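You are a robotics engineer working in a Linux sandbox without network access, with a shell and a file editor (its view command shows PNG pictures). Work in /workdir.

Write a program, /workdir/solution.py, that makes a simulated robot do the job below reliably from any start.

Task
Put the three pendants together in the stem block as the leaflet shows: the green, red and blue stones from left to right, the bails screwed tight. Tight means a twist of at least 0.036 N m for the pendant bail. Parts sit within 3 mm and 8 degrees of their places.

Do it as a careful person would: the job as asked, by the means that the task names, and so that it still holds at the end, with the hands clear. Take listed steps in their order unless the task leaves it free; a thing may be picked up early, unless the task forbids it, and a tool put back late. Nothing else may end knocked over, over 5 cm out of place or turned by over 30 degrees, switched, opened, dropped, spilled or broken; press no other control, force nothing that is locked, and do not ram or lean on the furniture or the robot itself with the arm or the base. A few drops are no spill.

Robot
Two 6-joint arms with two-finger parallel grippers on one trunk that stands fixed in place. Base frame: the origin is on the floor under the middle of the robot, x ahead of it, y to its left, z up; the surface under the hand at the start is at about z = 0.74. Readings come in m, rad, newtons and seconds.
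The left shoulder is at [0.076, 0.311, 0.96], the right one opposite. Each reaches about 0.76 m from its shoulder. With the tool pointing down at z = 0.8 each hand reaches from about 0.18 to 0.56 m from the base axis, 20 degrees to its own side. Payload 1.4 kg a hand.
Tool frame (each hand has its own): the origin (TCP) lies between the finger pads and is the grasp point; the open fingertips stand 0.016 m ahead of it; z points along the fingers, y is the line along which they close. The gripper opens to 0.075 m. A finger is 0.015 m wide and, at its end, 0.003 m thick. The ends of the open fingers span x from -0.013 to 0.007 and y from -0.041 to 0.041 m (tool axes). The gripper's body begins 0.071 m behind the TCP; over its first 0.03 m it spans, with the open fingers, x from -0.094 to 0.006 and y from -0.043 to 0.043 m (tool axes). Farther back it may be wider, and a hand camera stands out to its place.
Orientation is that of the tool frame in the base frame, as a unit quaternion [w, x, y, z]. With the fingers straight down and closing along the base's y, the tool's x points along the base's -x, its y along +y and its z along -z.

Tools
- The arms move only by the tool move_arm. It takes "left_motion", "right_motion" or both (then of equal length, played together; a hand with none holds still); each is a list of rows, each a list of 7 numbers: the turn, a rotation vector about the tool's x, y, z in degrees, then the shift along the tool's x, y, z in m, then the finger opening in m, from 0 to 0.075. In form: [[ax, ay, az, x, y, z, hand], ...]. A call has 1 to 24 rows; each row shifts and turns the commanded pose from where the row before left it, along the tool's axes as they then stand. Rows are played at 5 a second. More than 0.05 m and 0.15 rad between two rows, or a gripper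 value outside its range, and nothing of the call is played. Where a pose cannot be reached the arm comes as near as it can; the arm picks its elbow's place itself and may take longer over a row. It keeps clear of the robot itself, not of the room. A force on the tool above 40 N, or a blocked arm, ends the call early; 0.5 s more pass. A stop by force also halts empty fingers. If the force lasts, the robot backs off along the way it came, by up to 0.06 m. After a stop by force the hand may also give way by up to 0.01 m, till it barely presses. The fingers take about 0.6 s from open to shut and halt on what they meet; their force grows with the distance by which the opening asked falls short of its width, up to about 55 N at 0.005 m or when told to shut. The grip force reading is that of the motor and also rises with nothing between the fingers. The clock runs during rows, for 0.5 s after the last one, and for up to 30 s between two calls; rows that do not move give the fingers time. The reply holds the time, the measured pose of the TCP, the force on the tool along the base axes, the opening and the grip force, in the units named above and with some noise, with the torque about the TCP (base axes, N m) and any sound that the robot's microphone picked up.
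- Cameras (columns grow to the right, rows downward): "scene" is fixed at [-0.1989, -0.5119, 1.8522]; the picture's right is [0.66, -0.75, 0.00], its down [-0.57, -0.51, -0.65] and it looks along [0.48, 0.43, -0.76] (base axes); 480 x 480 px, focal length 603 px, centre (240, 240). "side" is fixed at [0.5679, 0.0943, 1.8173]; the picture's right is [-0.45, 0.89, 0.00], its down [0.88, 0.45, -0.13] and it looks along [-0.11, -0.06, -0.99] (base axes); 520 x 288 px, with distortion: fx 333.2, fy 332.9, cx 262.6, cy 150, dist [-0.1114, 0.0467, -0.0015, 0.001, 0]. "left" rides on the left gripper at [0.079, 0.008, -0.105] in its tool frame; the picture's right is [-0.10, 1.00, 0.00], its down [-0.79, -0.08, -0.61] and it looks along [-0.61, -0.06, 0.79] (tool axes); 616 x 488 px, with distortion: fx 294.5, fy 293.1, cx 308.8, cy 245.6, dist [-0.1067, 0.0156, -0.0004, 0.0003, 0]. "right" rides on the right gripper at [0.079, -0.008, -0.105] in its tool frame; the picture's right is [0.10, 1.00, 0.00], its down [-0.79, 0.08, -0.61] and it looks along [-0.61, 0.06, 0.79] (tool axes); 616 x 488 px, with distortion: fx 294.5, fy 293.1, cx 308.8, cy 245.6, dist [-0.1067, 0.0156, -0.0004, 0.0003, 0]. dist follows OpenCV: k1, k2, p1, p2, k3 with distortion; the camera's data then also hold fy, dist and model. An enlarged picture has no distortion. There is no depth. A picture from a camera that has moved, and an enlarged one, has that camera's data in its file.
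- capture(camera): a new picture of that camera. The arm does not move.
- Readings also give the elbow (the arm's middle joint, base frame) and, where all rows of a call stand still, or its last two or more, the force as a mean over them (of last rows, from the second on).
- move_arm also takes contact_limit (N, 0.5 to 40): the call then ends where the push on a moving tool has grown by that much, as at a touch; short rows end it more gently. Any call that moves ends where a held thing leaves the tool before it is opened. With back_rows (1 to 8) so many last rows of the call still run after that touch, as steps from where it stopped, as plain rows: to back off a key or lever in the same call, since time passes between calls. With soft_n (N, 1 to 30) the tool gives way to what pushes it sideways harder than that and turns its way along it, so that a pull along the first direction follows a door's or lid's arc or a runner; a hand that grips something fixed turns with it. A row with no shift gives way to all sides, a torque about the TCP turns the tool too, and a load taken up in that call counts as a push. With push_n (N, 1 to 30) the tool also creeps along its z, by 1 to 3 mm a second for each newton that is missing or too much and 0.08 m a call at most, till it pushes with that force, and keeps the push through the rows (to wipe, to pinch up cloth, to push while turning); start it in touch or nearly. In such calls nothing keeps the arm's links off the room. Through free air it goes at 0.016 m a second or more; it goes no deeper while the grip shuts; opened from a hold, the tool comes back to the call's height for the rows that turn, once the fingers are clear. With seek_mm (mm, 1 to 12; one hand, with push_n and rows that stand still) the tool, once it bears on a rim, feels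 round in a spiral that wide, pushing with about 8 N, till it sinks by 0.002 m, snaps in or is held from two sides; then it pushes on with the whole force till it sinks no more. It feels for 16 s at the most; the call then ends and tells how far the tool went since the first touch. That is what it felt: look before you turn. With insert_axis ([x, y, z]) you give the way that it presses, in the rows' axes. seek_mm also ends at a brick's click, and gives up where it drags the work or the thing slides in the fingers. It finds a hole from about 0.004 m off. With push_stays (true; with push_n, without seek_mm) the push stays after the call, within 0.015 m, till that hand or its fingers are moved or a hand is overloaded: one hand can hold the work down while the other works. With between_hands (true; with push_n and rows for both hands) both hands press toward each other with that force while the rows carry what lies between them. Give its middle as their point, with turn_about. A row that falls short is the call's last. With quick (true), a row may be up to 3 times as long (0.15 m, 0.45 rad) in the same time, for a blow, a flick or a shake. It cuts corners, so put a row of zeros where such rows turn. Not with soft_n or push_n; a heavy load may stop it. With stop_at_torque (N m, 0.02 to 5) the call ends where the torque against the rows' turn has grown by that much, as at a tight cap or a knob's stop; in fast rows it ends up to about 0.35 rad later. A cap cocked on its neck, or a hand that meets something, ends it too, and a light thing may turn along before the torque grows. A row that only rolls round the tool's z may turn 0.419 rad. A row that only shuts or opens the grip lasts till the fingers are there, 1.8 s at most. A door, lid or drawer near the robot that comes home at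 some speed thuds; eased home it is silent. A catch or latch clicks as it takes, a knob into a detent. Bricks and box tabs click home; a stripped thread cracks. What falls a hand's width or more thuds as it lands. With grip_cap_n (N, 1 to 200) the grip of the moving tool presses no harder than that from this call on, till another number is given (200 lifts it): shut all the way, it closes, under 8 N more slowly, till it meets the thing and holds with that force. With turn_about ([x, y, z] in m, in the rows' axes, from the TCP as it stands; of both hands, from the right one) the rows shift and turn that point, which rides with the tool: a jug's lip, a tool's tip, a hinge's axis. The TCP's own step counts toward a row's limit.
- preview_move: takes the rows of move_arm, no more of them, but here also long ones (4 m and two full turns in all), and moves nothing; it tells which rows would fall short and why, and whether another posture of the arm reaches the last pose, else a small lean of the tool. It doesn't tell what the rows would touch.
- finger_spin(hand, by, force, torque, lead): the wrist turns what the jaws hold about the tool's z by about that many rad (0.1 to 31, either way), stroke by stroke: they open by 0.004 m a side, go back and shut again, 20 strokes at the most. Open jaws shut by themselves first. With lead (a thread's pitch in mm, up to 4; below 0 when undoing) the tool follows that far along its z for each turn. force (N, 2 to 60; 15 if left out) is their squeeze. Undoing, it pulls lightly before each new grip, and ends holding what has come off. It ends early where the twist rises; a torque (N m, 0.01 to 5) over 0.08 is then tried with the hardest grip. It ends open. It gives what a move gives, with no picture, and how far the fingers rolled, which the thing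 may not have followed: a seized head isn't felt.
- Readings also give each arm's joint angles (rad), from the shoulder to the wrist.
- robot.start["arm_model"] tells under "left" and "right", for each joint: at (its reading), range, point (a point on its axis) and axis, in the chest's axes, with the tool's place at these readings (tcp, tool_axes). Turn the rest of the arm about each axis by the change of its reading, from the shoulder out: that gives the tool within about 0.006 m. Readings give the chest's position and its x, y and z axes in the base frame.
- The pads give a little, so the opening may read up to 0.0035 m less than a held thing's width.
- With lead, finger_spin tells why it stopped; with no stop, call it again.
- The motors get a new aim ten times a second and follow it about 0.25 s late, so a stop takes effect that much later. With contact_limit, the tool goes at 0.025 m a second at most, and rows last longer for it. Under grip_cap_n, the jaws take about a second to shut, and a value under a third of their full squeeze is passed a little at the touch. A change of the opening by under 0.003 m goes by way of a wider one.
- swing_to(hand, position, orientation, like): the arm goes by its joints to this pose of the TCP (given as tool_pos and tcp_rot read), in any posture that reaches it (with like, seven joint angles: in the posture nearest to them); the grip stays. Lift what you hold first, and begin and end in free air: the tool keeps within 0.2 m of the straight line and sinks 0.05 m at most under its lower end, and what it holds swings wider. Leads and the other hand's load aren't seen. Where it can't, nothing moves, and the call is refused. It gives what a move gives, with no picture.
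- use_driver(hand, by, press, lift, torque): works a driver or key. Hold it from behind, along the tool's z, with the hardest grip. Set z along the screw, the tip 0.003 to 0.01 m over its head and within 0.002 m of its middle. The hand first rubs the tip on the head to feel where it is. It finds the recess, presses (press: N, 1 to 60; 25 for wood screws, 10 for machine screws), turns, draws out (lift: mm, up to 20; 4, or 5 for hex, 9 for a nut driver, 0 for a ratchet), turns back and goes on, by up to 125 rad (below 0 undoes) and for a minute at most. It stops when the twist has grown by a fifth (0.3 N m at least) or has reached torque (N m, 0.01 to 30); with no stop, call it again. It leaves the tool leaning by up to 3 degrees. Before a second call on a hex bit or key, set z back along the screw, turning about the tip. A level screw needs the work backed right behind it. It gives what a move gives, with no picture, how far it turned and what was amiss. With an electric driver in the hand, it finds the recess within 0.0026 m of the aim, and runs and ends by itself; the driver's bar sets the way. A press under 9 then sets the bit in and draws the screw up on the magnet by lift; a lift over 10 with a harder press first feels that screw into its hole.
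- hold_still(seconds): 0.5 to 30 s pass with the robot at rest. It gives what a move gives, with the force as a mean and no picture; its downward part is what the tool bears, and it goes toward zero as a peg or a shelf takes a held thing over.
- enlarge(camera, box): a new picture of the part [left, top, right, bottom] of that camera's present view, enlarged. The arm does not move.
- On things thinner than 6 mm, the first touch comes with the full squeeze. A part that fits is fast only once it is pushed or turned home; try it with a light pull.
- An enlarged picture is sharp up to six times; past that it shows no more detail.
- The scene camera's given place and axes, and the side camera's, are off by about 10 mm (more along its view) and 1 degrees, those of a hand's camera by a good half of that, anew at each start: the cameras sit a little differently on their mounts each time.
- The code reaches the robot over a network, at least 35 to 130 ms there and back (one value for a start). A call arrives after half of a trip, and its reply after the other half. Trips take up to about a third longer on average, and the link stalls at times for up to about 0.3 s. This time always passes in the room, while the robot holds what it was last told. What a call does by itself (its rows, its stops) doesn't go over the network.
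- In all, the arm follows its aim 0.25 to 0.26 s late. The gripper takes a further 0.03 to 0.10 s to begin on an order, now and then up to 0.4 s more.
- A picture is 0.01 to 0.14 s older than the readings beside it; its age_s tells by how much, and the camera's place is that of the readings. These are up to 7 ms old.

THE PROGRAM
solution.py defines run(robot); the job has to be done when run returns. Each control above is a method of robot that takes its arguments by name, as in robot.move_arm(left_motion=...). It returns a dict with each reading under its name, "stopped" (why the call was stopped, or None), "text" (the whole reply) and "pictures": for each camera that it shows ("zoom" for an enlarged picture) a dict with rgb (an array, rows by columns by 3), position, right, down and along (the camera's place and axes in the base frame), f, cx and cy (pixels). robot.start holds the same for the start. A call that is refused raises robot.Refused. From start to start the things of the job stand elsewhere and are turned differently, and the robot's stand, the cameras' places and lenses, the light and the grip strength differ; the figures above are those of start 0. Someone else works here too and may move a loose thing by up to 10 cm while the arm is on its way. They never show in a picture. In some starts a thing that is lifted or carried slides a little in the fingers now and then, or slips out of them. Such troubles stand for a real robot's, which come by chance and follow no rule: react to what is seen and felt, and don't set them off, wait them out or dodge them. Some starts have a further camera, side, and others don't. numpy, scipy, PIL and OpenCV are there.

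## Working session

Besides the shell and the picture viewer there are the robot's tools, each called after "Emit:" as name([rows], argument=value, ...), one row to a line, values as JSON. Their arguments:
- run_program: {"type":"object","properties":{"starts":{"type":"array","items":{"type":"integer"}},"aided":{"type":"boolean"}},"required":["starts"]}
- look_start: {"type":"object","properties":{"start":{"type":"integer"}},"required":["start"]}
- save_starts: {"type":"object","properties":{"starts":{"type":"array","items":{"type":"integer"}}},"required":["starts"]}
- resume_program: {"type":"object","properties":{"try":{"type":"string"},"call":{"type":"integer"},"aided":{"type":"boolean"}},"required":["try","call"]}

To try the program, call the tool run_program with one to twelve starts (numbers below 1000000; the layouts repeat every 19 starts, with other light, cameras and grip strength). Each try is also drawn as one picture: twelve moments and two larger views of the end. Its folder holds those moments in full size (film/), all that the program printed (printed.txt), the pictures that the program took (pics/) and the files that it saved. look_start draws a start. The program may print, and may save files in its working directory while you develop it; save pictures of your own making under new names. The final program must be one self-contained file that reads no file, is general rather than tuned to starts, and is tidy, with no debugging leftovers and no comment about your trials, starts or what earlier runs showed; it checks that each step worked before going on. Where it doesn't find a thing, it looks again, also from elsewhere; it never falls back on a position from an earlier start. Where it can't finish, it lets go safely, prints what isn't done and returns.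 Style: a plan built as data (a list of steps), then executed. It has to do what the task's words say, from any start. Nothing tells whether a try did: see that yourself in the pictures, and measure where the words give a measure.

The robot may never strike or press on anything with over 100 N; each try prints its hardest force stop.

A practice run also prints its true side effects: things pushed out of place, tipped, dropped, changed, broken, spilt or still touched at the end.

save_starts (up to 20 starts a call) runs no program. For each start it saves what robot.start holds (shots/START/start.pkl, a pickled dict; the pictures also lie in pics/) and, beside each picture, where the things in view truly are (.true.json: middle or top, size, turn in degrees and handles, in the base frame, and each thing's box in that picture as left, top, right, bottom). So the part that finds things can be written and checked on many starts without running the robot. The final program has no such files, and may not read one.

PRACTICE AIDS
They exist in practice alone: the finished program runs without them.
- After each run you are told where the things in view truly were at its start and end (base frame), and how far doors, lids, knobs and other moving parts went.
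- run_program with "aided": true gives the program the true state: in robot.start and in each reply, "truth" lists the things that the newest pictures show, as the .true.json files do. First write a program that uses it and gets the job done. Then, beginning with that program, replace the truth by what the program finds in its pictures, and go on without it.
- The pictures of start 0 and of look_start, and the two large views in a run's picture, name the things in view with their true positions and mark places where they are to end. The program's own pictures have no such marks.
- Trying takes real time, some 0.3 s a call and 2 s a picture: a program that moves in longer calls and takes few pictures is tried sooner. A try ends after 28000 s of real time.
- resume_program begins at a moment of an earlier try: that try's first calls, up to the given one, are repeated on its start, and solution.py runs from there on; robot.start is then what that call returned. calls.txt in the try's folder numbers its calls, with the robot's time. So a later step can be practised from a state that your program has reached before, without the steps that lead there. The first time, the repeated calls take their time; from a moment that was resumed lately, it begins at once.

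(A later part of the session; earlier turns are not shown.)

```bash
cd /workdir && ls && ls runs | tail -20 && wc -l src/* && W=220 tools/lg 029_start192 520 615
```

```text
old
pics
runs
shots
show_green_stone_0.pkl
show_green_stone_45.pkl
show_left_bail_0.pkl
show_left_bail_45.pkl
show_left_lower_dome_0.pkl
show_left_lower_dome_45.pkl
show_left_stem_0.pkl
show_left_stem_45.pkl
show_left_upper_dome_0.pkl
show_left_upper_dome_45.pkl
solution.py
src
start0
tmp
tools
028_start111
028_start112
028_start113
028_start117
028_start118
028_start120
028_start121
029_start190
029_start192
029_start193
029_start194
029_start195
029_start196
029_start197
029_start200
029_start202
029_start203
029_start205
029_start207
flex
  139 src/10_geom.py
  106 src/20_shapes.py
  193 src/30_vision.py
  112 src/40_belief.py
  270 src/50_scene.py
  211 src/60_arm.py
  164 src/70_plan.py
  437 src/80_job.py
   44 src/90_run.py
 1676 total
 520 fit middle upper dome: sup 0.68 sur 1.0 d [0. -0.3 -0.3] [-0.6 -0. -0.1] 
 520 fit middle upper dome: sup 0.67 sur 0.5 d [0. -0.2 -0.4] [-0.8 -0.1 -0.6] 
 520 = middle upper dome in right board [0.2 40.9 27.] axis [-0.6 -0.2] yaw 0.0
 522 grip r (0, 15) -> 40.3 13.3
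 522 = middle upper dome before [0.1 -0. 9.6] axis [14. -0.2] yaw 14.5
 523 glide r miss [1.9 0.7 -2.3] [-0. 0.1 0.1] z 67.0 F [-0.3, -0.2, -1.5] Tz 0.01 w 40.3
 524 fit middle upper dome: sup 0.69 sur 2.2 d [0.3 -1.2 -0.2] [1. -2.3 0.5] 
 524 fit middle upper dome: sup 0.68 sur 1.3 d [0.3 -1.4 0.2] [1.3 -2.4 0.2] 
 524 = middle upper dome in ('right', 'tool') [1.2 0. 10.] axis [14.1 1.4] yaw 14.2
 525 glide r miss [0.5 -0.1 -2.3] [-0. 0.1 -0.] z 100.8 F [-0.6, 0.1, -2.4] Tz -0.02 w 40.3
 526 travel r [308.4 -19.6 841.1] tilt 14 miss [-0.6 -1.6 0.4] w 40.3
 527 fit middle upper dome: sup 0.80 sur 2.4 d [-1. -0.7 -0.1] [-2. -2.2 0.5] 
 527 fit middle upper dome: sup 0.77 sur 1.4 d [-1. -0.7 -0.3] [-2. -2.4 -0.1] 
 527 fit middle lower dome: sup 0.81 sur 2.3 d [-2.1 1.7 0.3] [0.1 0.2 -0.1] 
 527 fit block: sup 0.91 sur 3.2 d [-0.7 -1.2 1.2] [-0.2 0.1 -0.5] 
 527 = middle upper dome in ('right', 'tool') [1.1 0. 10.] axis [14. 1.4] yaw 14.2
 527 mouth off [2.9 0.9 33.1] [-0.2 0.5 -0.5] true-believed [1.4 -0.8 -0.8] tilt 2 stems [0, 0, 0]
 528 glide r miss [0.9 0.2 0.7] [0.2 -0.3 0.3] z 65.9 F [-2.3, -4.9, 1.3] Tz 0.05 w 40.3
 529 fit middle upper dome: sup 0.76 sur 2.4 d [-1.1 -0.9 0.] [-2. -1.8 0.4] 
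 529 fit middle upper dome: sup 0.70 sur 1.2 d [-0.5 -0.3 -0.3] [-3.5 0. -0.] 
 529 fit middle lower dome: sup 0.21 sur 1.6 d [-0.7 0.2 -0.2] [-0. -0. -0.2] REJ
 529 fit block: sup 0.99 sur 1.2 d [-0.6 0. -0.1] [0. 0.1 -0.] 
 529 = middle upper dome in ('right', 'tool') [1.3 0. 10.] axis [13.9 1.7] yaw 14.1
 529 mouth off [-0.5 -0.3 11.3] [0.6 -0.1 0.3] true-believed [1.8 -0.6 -0.1] tilt 2 stems [0, 0, 0]
 530 stroke r miss [0.1 -0.2 -1.5] [0.1 -0.1 -0.] q3 -0.29
 531 stroke r miss [0.8 1.3 -1.3] [-0.2 0.1 0.] q3 -0.27
 532 stroke r miss [0.3 -0.1 -0.7] [-0.1 0.1 0.] q3 -0.28
 533 fit middle upper dome: sup 0.78 sur 2.5 d [-1.1 -0.9 0.1] [-2.1 -1.9 0.3] 
 533 fit middle upper dome: sup 0.76 sur 1.5 d [-1.3 -1.1 0.8] [-2.1 -2. 0.5] 
 533 fit middle lower dome: sup 0.76 sur 1.9 d [-0.3 0.9 0.2] [0.1 -0.1 -0.2] 
 533 fit block: sup 1.00 sur 1.4 d [-0.2 -0.3 -0.5] [-0.1 0. -0.] 
 533 = middle upper dome in ('right', 'tool') [1.3 0. 10.] axis [13.9 1.8] yaw 14.1
 533 mouth off [0.1 -0.5 4.1] [0.3 0.2 0.4] true-believed [1.2 0.6 -0.9] tilt 2 stems [0, 0, 0]
 534 sink 7.0 went [1.2 -0.2 -8.1] F [1.0, 1.1, 0.6]
 535 sink 10.0 went [-0.2 0.4 -10.7] F [0.7, 0.1, 2.5]
 536 fit middle upper dome: sup 0.86 sur 2.3 d [-1. -0.8 0.] [-2. -1.8 0.4] 
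 536 fit block: sup 0.97 sur 0.8 d [-0.4 0.1 -0.2] [0. 0. 0.] 
 536 = middle upper dome in ('right', 'tool') [1.2 0. 10.] axis [13.9 1.7] yaw 14.1
 536 mouth off [0.2 -0.1 -6.5] [0.4 0. 0.4] true-believed [1.1 0.2 -1.3] tilt 2 stems [0, 0, 0]
 538 grip r (np.float64(0.052000000000000005),) -> 52.2 0.1
 539 glide r miss [-1.8 -1. -3.1] [0.1 0.1 0.] z 91.8 F [0.1, -1.3, -1.2] Tz 0.03 w 52.2
 540 fit middle upper dome: sup 0.76 sur 1.9 d [1.2 -0.3 0.1] [0.4 -0.5 0.9] 
 540 fit middle upper dome: sup 0.78 sur 0.7 d [1.2 -0.3 0.] [0.8 -0.7 0.3] 
 540 fit middle lower dome: sup 1.00 sur 0.6 d [0.2 -0. 0.] [0. 0. -0.1] 
 540 fit block: sup 0.94 sur 1.7 d [-0.5 -0. -0.1] [-0. 0.1 0.1] 
 540 = middle upper dome in middle stem [-0.5 0.1 14.] axis [0.1 0.] yaw 29.8
 540 STEP 14 fit the right upper dome t 899.1
 542 travel r [554.5 -320.1 816.6] tilt 20 miss [2.3 -3. 0.8] w 54.0
 543 fit right upper dome: sup 0.44 sur 2.5 d [3. -2.7 1.6] [-0.6 -0.4 -0.3] REJ
 543 fit right upper dome: sup 0.46 sur 1.7 d [3.1 -2.9 1.] [-0.6 -0.2 -0.4] REJ
 543 fit right upper dome: sup 0.48 sur 0.8 d [3.1 -3.2 -0.2] [-0.7 -0.2 -2.5] REJ
 543 = right upper dome in right board [70. 40.5 27.] axis [0. 0.] yaw 0.0
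 543 TROUBLE the right upper dome is not where it was
 543 RECOVER
 545 grip r (0.066,) -> 66.2 0.1
 546 glide r miss [-1. -1. -4.4] [0.1 0.4 -0.1] z 103.3 F [3.2, -0.1, -0.7] Tz 0.05 w 66.2
 547 travel r [250. -420. 950.] tilt 0 miss [-0.2 -1. -1.6] w 66.2
 548 travel l [394.9 285.7 1040.] tilt 25 miss [-0.5 -2. 2.3] w 25.5
 550 travel l [493.2 187.7 928.5] tilt 27 miss [0.7 0.3 0.1] w 25.5
 552 travel l [440. 250. 870.] tilt 0 miss [-0.7 -0.2 -4.6] w 25.5
 554 travel l [444.9 360.1 907.] tilt 38 miss [-1.5 -0.1 -1.4] w 25.5
 556 travel l [496.6 300. 954.8] tilt 35 miss [-0.4 -0.4 3.3] w 25.5
 558 travel l [455.2 109.7 941.5] tilt 40 miss [0.3 1.4 1.3] w 25.5
 560 travel l [355.2 103.2 1009.8] tilt 30 miss [-0.2 -0.9 -0.2] w 25.5
 562 travel l [443.6 132.9 908.9] tilt 28 miss [-2.8 0.1 0.6] w 25.5
 565 travel l [369. 52.8 904.3] tilt 25 miss [-0.6 0.7 -1.2] w 25.5
 567 travel l [302.8 83.2 984.8] tilt 12 miss [0.1 -1.4 1.] w 25.5
 570 travel l [250. 420. 950.] tilt 0 miss [-0.2 1.5 -0.5] w 25.5
 571 travel r [394.9 -285.7 1040.] tilt 25 miss [-0.7 -0.3 0.9] w 66.2
 573 travel r [493.2 -187.7 928.5] tilt 27 miss [-2.3 -0.2 1.2] w 66.2
 575 travel r [440. -250. 870.] tilt 0 miss [-0.3 -0.5 -1.2] w 66.2
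 577 travel r [444.9 -360.1 907.] tilt 38 miss [2.4 0.1 0.6] w 66.2
 579 travel r [496.6 -300. 954.8] tilt 35 miss [0.3 1.7 0.5] w 66.2
 581 travel r [455.2 -109.7 941.5] tilt 40 miss [-2.1 -1.8 0.5] w 66.2
 583 travel r [355.2 -103.2 1009.8] tilt 30 miss [0.2 0.8 0.9] w 66.2
 585 travel r [443.6 -132.9 908.9] tilt 28 miss [-5.2 -0.8 -3.2] w 66.2
 588 travel r [369. -52.8 904.3] tilt 25 miss [-0. 4.2 -1.3] w 66.2
 590 travel r [302.8 -83.2 984.8] tilt 12 miss [-0.5 -0. -0.2] w 66.2
 591 fit block: sup 0.99 sur 1.3 d [-2.2 -0. -0.6] [-0. 0.3 0.1] 
 591 fit block: sup 0.96 sur 0.8 d [1.1 -0.6 0.1] [-0.1 -0.1 -0.1] 
 591 fit block: sup 0.96 sur 0.8 d [0.7 -0.7 0.6] [-0.1 -0.1 0.1] 
 591 fit block: sup 0.92 sur 1.2 d [-0.3 -0.2 -0.3] [0. 0.1 -0.2] 
 591 fit block: sup 0.87 sur 0.8 d [-0.5 0.3 -0.7] [0. 0. -0.] 
 591 fit block: sup 0.83 sur 0.6 d [-0.1 -0.6 0.3] [-0.1 0. 0.1] 
 591 fit block: sup 0.98 sur 0.7 d [0.8 0.1 0.] [0. -0.1 -0.1] 
 591 fit block: sup 0.89 sur 1.8 d [0.6 -1.9 -1.] [-0.2 0.1 -0.3] 
 591 fit block: sup 1.00 sur 0.5 d [0.6 0.4 0.2] [0.1 -0.1 -0.] 
 591 fit block: sup 0.91 sur 0.5 d [-0.8 -0.2 -0.1] [-0. 0.1 0.1] 
 591 fit block: sup 0.90 sur 0.3 d [-0.6 0.1 0.1] [0. 0.1 -0.] 
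 591 STEP 14 fit the right upper dome t 1014.6
 593 travel r [530.5 -298.7 845.] tilt 18 miss [1.2 -1.7 -1.5] w 66.2
 596 travel r [529.3 -333.4 845.] tilt 18 miss [0.2 -1.1 1.1] w 66.2
 597 fit right upper dome: sup 0.90 sur 0.4 d [0.3 -0.5 0.] [0.1 0. -0.1] 
 597 fit right upper dome: sup 0.90 sur 1.0 d [-0.2 -1.2 -0.7] [-0. 0.2 -0.4] 
 597 = discover right upper dome True [70.4 40.6 27.] tilt 0.1 yaw -89
 597 identify right upper dome [555.3 -316.9 750.] True [555.4 -317.3 767.] 0.1
 599 travel r [554.7 -320.4 816.6] tilt 20 miss [2.1 0.3 0.5] w 54.0
 600 fit right upper dome: sup 0.46 sur 2.2 d [2.8 -1.6 1.3] [-0.3 -0.4 -0.2] REJ
 600 fit right upper dome: sup 0.48 sur 1.6 d [2.9 -2.3 -0.1] [1.4 0.1 -0.2] REJ
 600 fit right upper dome: sup 0.60 sur 3.5 d [2.6 0.3 -0.9] [-29.1 -6.1 -7.3] REJ
 600 = right upper dome in right board [70.4 40.5 27.] axis [0.1 0.1] yaw -0.1
 600 TROUBLE the right upper dome is not where it was
 600 RECOVER
 602 grip r (0.066,) -> 66.2 0.1
 603 glide r miss [-1.3 -0.8 -2.4] [0. 0.4 -0.1] z 101.2 F [0.1, 0.0, -1.0] Tz 0.01 w 66.2
 604 travel r [250. -420. 950.] tilt 0 miss [1.1 -1.7 -2.1] w 66.2
 605 travel l [394.9 285.7 1040.] tilt 25 miss [0.1 -0. 0.2] w 25.5
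 607 travel l [493.2 187.7 928.5] tilt 27 miss [0.2 0.3 0.8] w 25.5
 609 travel l [440. 250. 870.] tilt 0 miss [-0.4 -1.3 -1.4] w 25.5
 611 travel l [444.9 360.1 907.] tilt 38 miss [-0.1 -0.8 -0.2] w 25.5
 613 travel l [496.6 300. 954.8] tilt 35 miss [1.4 0.9 0.1] w 25.5
 615 travel l [455.2 109.7 941.5] tilt 40 miss [0.6 2.8 -0.] w 25.5
```

```bash
cd /workdir && cat src/80_job.py
```

```text
# ---------------------------------------------------------------- the steps of the job

@dataclass(frozen=True)
class Part:
    name: str
    kind: Kind
    slot: int             # which socket it belongs to
    label: str = "metal"  # its colour
    home: tuple = None    # the board on which it is laid out, and its row and height there in mm


# Places to look at, for the left arm: x, y, distance, and the hand's tilt, lean and roll.
LOOKOUTS = [(.53, .28, .32, 25, 0, 0), (.53, .27, .2, 10, 25, 70), (.44, .25, .12, 0, 0, 0), (.53, .27, .2, 30, -25, -70),
            (.64, .3, .25, 35, 0, 0), (.6, .04, .25, 40, 0, 0), (.48, .02, .3, 30, 0, 0), (.46, .05, .18, 20, -20, 60),
            (.44, .06, .17, 20, 15, -60), (.34, .05, .24, 12, 0, 0)]


GRASPED, SLID = spread((.7, .4, .5), (2, 3, 1)), spread((2, .3, 3), (1.5, 7, 1.5))
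SEATED, SHIFTED = spread((.3, .3, .25), (.5, .5, 2.5)), spread((2, 2, .5), (3, 3, 3))
TIGHT = .06  # N m, well above what is asked
TRIES = np.array([(0, 0), (0, 0), (1, 0), (-1, 0), (0, 1), (0, -1), (2, 0), (-2, 0)]) * MM


def laid_out(part):
    """A part's pose on its board, its deviations, and the board."""
    board, row, height = part.home
    return level_pose(SLOTS[part.slot] * MM, row * MM, height * MM), spread((.8, .8, .3), 1.5), board


def lookout(side, x, y, distance, tilt, lean, roll):
    sign = SIDES[side]
    place = np.array([x, sign * y, TABLE + .01])
    axes = hand_axes(bearing(side, place), tilt * DEG, sign * lean * DEG, sign * roll * DEG)
    return pose(place - distance * axes[:, 2], axes)


def vantage(arm, place, height, lean=0, roll=0):
    """A pose from which a hand looks at a place."""
    for tilt in range(15, 55, 5):
        axes = hand_axes(bearing(arm.side, place), tilt * DEG, lean * DEG, roll * DEG)
        tool = pose(place + axes[:, 2] * (TABLE + height - place[2]) / axes[2, 2], axes)
        if arm.joints_for(tool, .05) is not None:
            break
    return tool


class Job:
    def __init__(self, robot):
        self.robot, self.scene = robot, Scene()
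        self.arms = [Arm(robot, self.scene, side) for side in SIDES]
        self.views, self.mounted = [], []
        self.held = self.grasped = None  # the arm and the part in its hand, and the part's pose in that hand

    def use(self, arm):
        """Get the other arm out of the way."""
        for other in self.arms:
            if other is not arm:
                other.park()
        return arm

    def arm_for(self, place):
        return self.use(max(self.arms, key=lambda arm: SIDES[arm.side] * place[1] - .08 * arm.parked))

    def observe(self, arm, name, *landmarks, margin=.025):
        """Look at a thing and what is round it; gives the names of those that are there."""
        scene = self.scene
        view = arm.look(np.concatenate([scene.points(thing) for thing in (name, *landmarks) if thing == name or thing not in SLABS]), margin)
        plays = {name: SLID if scene.parents[name] == arm.tool else SHIFTED}
        return {thing for thing in dict.fromkeys((name, *landmarks, *scene.slabs())) if scene.see(view, thing, plays.get(thing))}

    def lose(self, part, where):
        self.scene.forget(part.name)
        raise Trouble(f"the {part.name} is not {where}")

    # ---- finding things

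    def survey(self):
        """Find the boards and the block, and learn the arms' errors from seeing them from many sides."""
        scene, fingers, self.views = self.scene, [], []
        for arm in self.arms:
            arm.park()
        for arm in self.arms:
            self.use(arm).swing(pose((.26, .3 * SIDES[arm.side], .84), hand_axes(0, -20 * DEG)))
            fingers.append(arm.look(carry(arm.frame(), box(10, 90, -25, 16)), .015))
            if not scene.see_fingers(fingers[-1]):
                raise Trouble(f"the {arm.side} camera does not show the fingers")
            for aim in LOOKOUTS:
                arm.swing(lookout(arm.side, *aim))
                self.views.append(arm.look())
        for side in SIDES:
            own = [view for view in self.views if view.side == side]
            scene.find_slab(own[:1], f"{side} board")
            for view in own:
                scene.see(view, f"{side} board")
        scene.doubt_arms()
        for view in fingers:
            scene.see_fingers(view)
        merits = dict.fromkeys(SLABS, 0)
        for name in SLABS:
            scene.find_slab(self.views, name)
        for view in self.views:
            for name in sorted(SLABS, key=lambda name: name != f"{view.side} board"):
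                merits[name] += scene.see(view, name)
        if min(merits.values()) < 3:
            raise Trouble(f"the {min(merits, key=merits.get)} is not to be seen")
        if sum(scene.plate_vote(view) for view in self.views) < 0:
            scene.values["block"] = scene.values["block"] @ level_pose(0, 0, 0, np.pi)

    def take_stock(self, parts):
        for part in parts:
            if part.home:
                self.scene.add(part.name, part.kind.shape, *laid_out(part))
        self.find([part for part in parts if part.name not in self.scene.shapes])

    def sweep(self):
        for arm in self.arms:
            for aim in LOOKOUTS:
                self.use(arm).travel(lookout(arm.side, *aim))
                yield arm.look()

    def find(self, parts):
        """Find loose parts in the latest views, and else in new ones from all round."""
        missing, tried = list(parts), []
        for view in itertools.chain(self.views, self.sweep()):
            for label, place, area in self.scene.blobs(view):
                alike = [part for part in missing if part.label == label and part.kind.area[0] < area / MM ** 2 < part.kind.area[1]]
                if alike and all(norm(place - other) > .015 for other in tried) and (label != "metal" or place[0] < LEAFLET_FOOT):
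                    if self.identify(alike[0], place):
                        missing.remove(alike[0])
                    else:
                        tried.append(place)
            if not missing:
                return
        raise Trouble("not found: " + ", ".join(part.name for part in missing))

    def identify(self, part, place):
        """Look closely at a place from two sides, and enter the part in the scene if it lies there."""
        scene, arm, views = self.scene, self.arm_for(place), []
        first = 1 if arm.reading.joints[5] > 0 else -1
        for sign in (first, -first):
            arm.travel(vantage(arm, place, .105, 10 * sign, 55 * sign))
            views.append(arm.look(place[None], .05))
            for name in scene.slabs():
                scene.see(views[-1], name)
        known = part.name in scene.values
        seeds = [laid_out(part)] if part.home else []
        if known and self.in_place(part):
            seeds.append((inverse(scene.frame(self.bearer(part))) @ scene.frame(part.name), SHIFTED, self.bearer(part)))
        if scene.discover(views, part.name, part.kind, seeds):
            return True
        for order in (views, views[::-1]):
            spots = [spot for label, spot, area in scene.blobs(order[0]) if label == part.label and area > part.kind.area[0] * MM ** 2]
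            if known and not spots:
                spots = [scene.frame(part.name)[:3, 3]]
            for spot in sorted(spots, key=lambda spot: norm(spot - place))[:1]:
                if scene.discover(order, part.name, part.kind, scene.resting_poses(order[0], part.kind, spot)):
                    return True
        return False

    # ---- the block

    def bring_block(self, leeway):
        """Slide the block to where both hands can work over it, with its plate towards the robot."""
        scene = self.scene
        for slack in np.linspace(1, 2.4, 8):
            if (np.abs(gap(BENCH, scene.frame("block"))) < slack * leeway).all() or len(route := drag_route(scene)) < 3:
                return
            arm, hold, count = block_grasp(scene, self.arms, route)
            self.use(arm).opening = 70 * MM
            arm.travel(raised(route[0] @ hold, HOVER))
            for height in (.02, 0):
                if "block" not in self.observe(arm, "block", margin=0):
                    raise Trouble("the block is not where it was")
                arm.glide(raised(scene.frame("block") @ hold, height))
            arm.grip(0)
            scene.hang("block", arm.tool, spread(1, .5))
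            try:
                for frame in route[1:count] + 6 * [route[count - 1]]:
                    if abs(arm.reading.opening - 53 * MM) > 6 * MM:
                        raise Trouble("the block is not in the fingers")
                    goal = frame @ inverse(scene.values["block"])
                    aim = arm.joints_near(raised(goal, np.clip(MM - arm.miss(goal)[2], 0, 5 * MM)))  # never bear down on it
                    arm.play([aim + np.clip(.85 * (arm.command - arm.reading.joints), -.1, .1)], pace=.012, rest=0)
                    if (np.abs(gap(route[count - 1], scene.frame("block"))) < spread(5, 3)).all():
                        break
            finally:
                here = scene.frame("block")
                scene.hang("block", None, spread((8, 8, 0), (0, 0, 6)), level_pose(*here[:2, 3], TABLE, yaw_of(here)))
            arm.grip(70 * MM)
            arm.lift(.09, pace=.02)
            if "block" not in self.observe(arm, "block"):
                raise Trouble("the block is not where it was let go")
        raise Trouble("the block does not get to its place")

    # ---- the parts

    def seat(self, part):
        """Where a part belongs, as things stand."""
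        if part.kind is STEM:
            return self.scene.frame("block") @ level_pose(SLOTS[part.slot] * MM, 0, STEM.seat)
        return self.scene.frame(self.bearer(part)) @ level_pose(0, 0, part.kind.seat - STEM.seat)

    def in_place(self, part):
        return norm(gap(self.seat(part), self.scene.frame(part.name))[:3]) < 3 * MM

    def stack(self, part):
        """The parts under a part in its pendant."""
        return [other.name for other in self.mounted if other.slot == part.slot and other != part]

    def bearer(self, part):
        return (*self.stack(part), "block")[0]

    def landmark(self, part):
        """What shows best where a part's pin or socket is."""
        return ["block", *(other.name for other in self.mounted if other.slot == part.slot and other != part and other.kind is not STONE)][-1]

    def endings(self, part, slant):
        """The two ways to get rid of a part again: seating it, and setting it down."""
        return (seating(self.scene.room(part.name, *self.stack(part)), part.kind, self.seat(part), slant),
                staging(self.scene, part.name, part.kind))

    def pick(self, part):
        """Take a part so that it can be seated, or failing that, so that it can be set down more handily."""
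        scene, name, kind = self.scene, part.name, part.kind
        endings = self.endings(part, 41)
        grasp = best_grasp(scene, self.arms, name, kind, lambda *hold: min(ending(*hold)[0] for ending in endings))
        if grasp is None:
            raise Trouble(f"no hand can take the {name}")
        arm, self.views = self.use(grasp.arm), []

        def goal(height):
            return pose(carry(scene.frame(name), kind.grip * Z) + height * Z) @ grasp.tool

        def check():
            if name not in self.observe(arm, name):
                self.lose(part, "where it was")
        arm.opening = grasp.opening
        arm.travel(goal(HOVER))
        check()
        arm.glide(goal(.014))
        check()
        for _ in range(3):
            arm.approach(goal(0), tolerance=1.1 * MM)
            arm.hold()
            check()
            if norm(arm.miss(goal(0))) < 1.8 * MM:
                break
        arm.grip(0, kind.squeeze)
        held = right_way_up(kind, inverse(arm.frame()) @ scene.frame(name))
        if kind in (STEM, BAIL):  # the fingers square it up
            faces = (*held[:3, :2].T, *-held[:3, :2].T) if kind is STEM else [unit(held[:3, :2] @ held[1, :2])]
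            held = nudged(held, np.r_[0, 0, 0, np.cross(max(faces, key=lambda normal: normal[1]), Y)])
        held[1, 3] -= carry(held, kind.grip * Z)[1]
        scene.put(name, held, GRASPED, arm.tool)
        self.held, self.grasped = (arm, part), held
        arm.lift(HOVER)
        self.check_held()

    def check_held(self, *landmarks, **options):
        """Look at the part in the hand; tells whether one of the landmarks shows too."""
        arm, part = self.held
        if not -4 * MM < arm.reading.opening - part.kind.width < 2.5 * MM:
            self.held = None
            self.lose(part, "in the fingers")
        self.scene.put(part.name, self.grasped, GRASPED, arm.tool)
        return bool(self.observe(arm, part.name, *landmarks, **options) & set(landmarks))

    def release(self, parent, deviations, frame=None):
        (arm, part), self.held = self.held, None
        self.scene.hang(part.name, parent, deviations, frame)
        arm.grip(part.kind.width + 12 * MM)
        arm.lift(HOVER)

    def set_down(self):
        """Put the part in the hand on a free spot of the table."""
        scene, (arm, part) = self.scene, self.held
        ending = staging(scene, part.name, part.kind)
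        arm.travel(raised(ending(arm, scene.values[part.name])[1], HOVER))
        self.check_held()
        goal = ending(arm, scene.values[part.name])[1]
        arm.glide(raised(goal, .02), raised(goal, .008))
        arm.sink(1.5 * MM - arm.miss(goal)[2])
        self.release(None, SHIFTED)
        scene.forget(part.name)

    def insert(self, end):
        """Bring the part in the hand down on its pin or into its socket."""
        scene, (arm, part) = self.scene, self.held
        kind, landmark = part.kind, self.landmark(part)
        entry = (BLOCK_TOP if kind is STEM else PIN_TIP) - kind.seat - kind.mouth

        def goal(height, aside=(0, 0)):
            seat, held = self.seat(part), scene.values[part.name]
            yaw = yaw_of(inverse(seat) @ end @ held)
            yaw -= wrapped(yaw, np.pi / 2) * (kind is STEM)
            tool = seat @ level_pose(0, 0, entry + height, yaw) @ inverse(held)
            return pose(aside[0] * np.cross(tool[:3, 1], Z) + aside[1] * tool[:3, 1]) @ tool, carry(held, kind.mouth * Z)
        arm.travel(goal(.035)[0])
        if not self.check_held(landmark, "block", margin=.07):
            raise Trouble(f"the {landmark} is not where it was")
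        for aside in TRIES:
            arm.glide(goal(.012)[0])
            self.check_held(landmark)
            arm.approach(*goal(.003, aside), tolerance=.7 * MM)
            self.check_held(landmark)
            if norm(arm.miss(*goal(.003, aside))[:2]) > .8 * MM:
                arm.approach(*goal(.003, aside), tolerance=.7 * MM)
            arm.sink(-arm.miss(*goal(kind.let_go - entry))[2])
            if self.has_taken(landmark) if kind is BAIL else self.has_sunk((entry + max(0, kind.let_go)) / 2):
                return
            if kind is STEM:
                arm.wiggle()
                arm.sink(4 * MM - arm.miss(*goal(kind.let_go - entry))[2], lag=9 * MM)
                if self.has_sunk(entry / 2):
                    return
            arm.lift(max(.003, arm.miss(*goal(.006))[2]))
        raise Trouble(f"the {part.name} does not go in")

    def has_sunk(self, height):
        """Whether the part in the hand is less than some height above its seat, and not beside it."""
        self.check_held()
        part = self.held[1]
        place = (inverse(self.seat(part)) @ self.scene.frame(part.name))[:3, 3]
        return place[2] < height and norm(place[:2]) < 4 * MM

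    def has_taken(self, dome):
        """Whether the bail in the hand has taken on its thread: the dome under it then follows a light pull."""
        scene, (arm, part) = self.scene, self.held
        low, resting = arm.frame(), scene.frame(dome)
        aside = low[:3, 1] * np.copysign(2 * MM, low[:3, 1] @ gap(scene.frame(part.name), self.seat(part))[:3])
        for lift in (.005, .008, .01):
            arm.glide(pose(aside + lift * Z) @ low, free=False)
            with scene.supposing():
                scene.loosen(dome, spread((3, 3, 5), 2))
                seen = dome in self.observe(arm, part.name, dome)
                pulled, followed = -arm.miss(low)[2], gap(scene.frame(dome), resting)[2]
            if seen and pulled > 6 * MM and followed < 1.3 * MM:
                return False
            if followed > 1.9 * MM or pulled > 8.5 * MM:
                break
        arm.glide(raised(low, -MM), free=False)
        return followed > 1.3 * MM or not seen

    def mount(self, part):
        """Put a part in its place, setting it down on the way as often as it takes to get a handy grip."""
        scene, name, kind = self.scene, part.name, part.kind
        self.bring_block(spread(50, 25))
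        for _ in range(8):
            if name not in scene.shapes and not self.identify(part, np.r_[scene.frame(name)[:2, 3], TABLE + .01]):
                self.find([part])
            if self.in_place(part):
                return self.mounted.append(part)
            self.pick(part)
            arm = self.held[0]
            (cost, end), (detour, _) = (ending(arm, scene.values[name]) for ending in self.endings(part, 46))
            if cost > detour + 3:
                self.set_down()
                continue
            self.insert(end)
            seat = self.seat(part)
            self.release(self.bearer(part), SEATED, seat @ level_pose(0, 0, 0, yaw_of(inverse(seat) @ scene.frame(name))))
            if name not in self.observe(arm, name, self.landmark(part)):
                scene.forget(name)
        raise Trouble(f"the {name} does not get to its place")

    def find_bail(self, arm, part):
        """Look at a bail on its stem; gives the angle of its loop."""
        scene, dome = self.scene, self.landmark(part)
        view = arm.look(np.r_[scene.points(part.name), scene.points(dome)], .015)
        scene.see(view, "block")
        scene.see(view, dome, SHIFTED)
        seeds = [(level_pose(0, 0, BAIL.seat - UPPER_DOME.seat + 1.5 * MM, yaw * DEG), spread((1, 1, 2), (2, 2, 12)), dome)
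                 for yaw in range(0, 180, 30)]
        if not scene.discover([view], part.name, BAIL, seeds):
            raise Trouble(f"the {part.name} is not on its stem")
        return yaw_of(scene.frame(part.name))

    def screw(self, part):
        """Turn a bail stroke by stroke till it lags behind the fingers, then harder till the wrist feels it tight."""
        self.bring_block(spread(50, 25))
        arm = self.arm_for(self.seat(part)[:3, 3])

        def stroke():
            place = carry(self.seat(part), (BAIL.grip + 1.5 * MM) * Z)
            return [pinching(place, hand_axes(bearing(arm.side, place) + turn * DEG)) for turn in np.linspace(70, -70, 11)]
        arm.opening = 30 * MM
        arm.travel(raised(stroke()[0], HOVER))
        self.find_bail(arm, part)
        arm.glide(stroke()[0])
        angle, snug, proof = self.find_bail(arm, part), False, 0
        for _ in range(36):
            squeeze, steps, torque = (35, 4, TIGHT) if snug else (BAIL.squeeze, 10, 1)
            start = arm.reading.joints[5]
            arm.grip(0, squeeze)
            stopped = arm.twist(stroke()[1:1 + steps], torque)
            rolled, gripped = arm.reading.joints[5] - start, abs(arm.reading.opening - BAIL.width) < 2.5 * MM
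            arm.grip(30 * MM)
            arm.glide(*stroke()[int(abs(rolled) / (15 * DEG))::-1], quick=True)
            before, angle = angle, self.find_bail(arm, part)
            firm = snug and gripped and abs(wrapped(angle - before, np.pi)) < 20 * DEG
            proof = proof + (2 if stopped else 1) if firm else 0  # a hard grip that slips counts half
            snug = stopped or abs(wrapped(angle - before - rolled, np.pi)) > 30 * DEG
            if proof >= 4:
                return arm.lift(HOVER)
        raise Trouble(f"the {part.name} does not get tight")

    def inspect(self, part):
        """Check that a finished pendant stands upright in its socket, with its bail down."""
        def place():
            return carry(self.scene.frame("block"), (SLOTS[part.slot] * MM, 0, BAIL.seat))
        arm = self.arm_for(place())
        arm.travel(pinching(place() + HOVER * Z, hand_axes(bearing(arm.side, place()), -15 * DEG)))
        self.find_bail(arm, part)
        if norm((self.scene.frame(part.name)[:3, 3] - place()) * (1, 1, .7)) > 3 * MM:
            raise Trouble(f"the {part.name} is not in its place")

    # ---- after trouble, and at the end

    def rest(self):
        """Empty the hands safely and take them away."""
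        if self.held:
            self.set_down()
        for arm in self.arms:
            if not arm.parked:
                arm.grip(min(OPEN, max(arm.opening, arm.reading.opening + 12 * MM)))
                arm.park()

    def recover(self):
        self.rest()
        self.views = list(self.sweep())
        for name in self.scene.slabs():
            if not self.scene.confirm(self.views, name):
                self.scene.find_slab(self.views, name)
                if not self.scene.confirm(self.views, name):
                    raise Trouble(f"the {name} is not to be seen")
```

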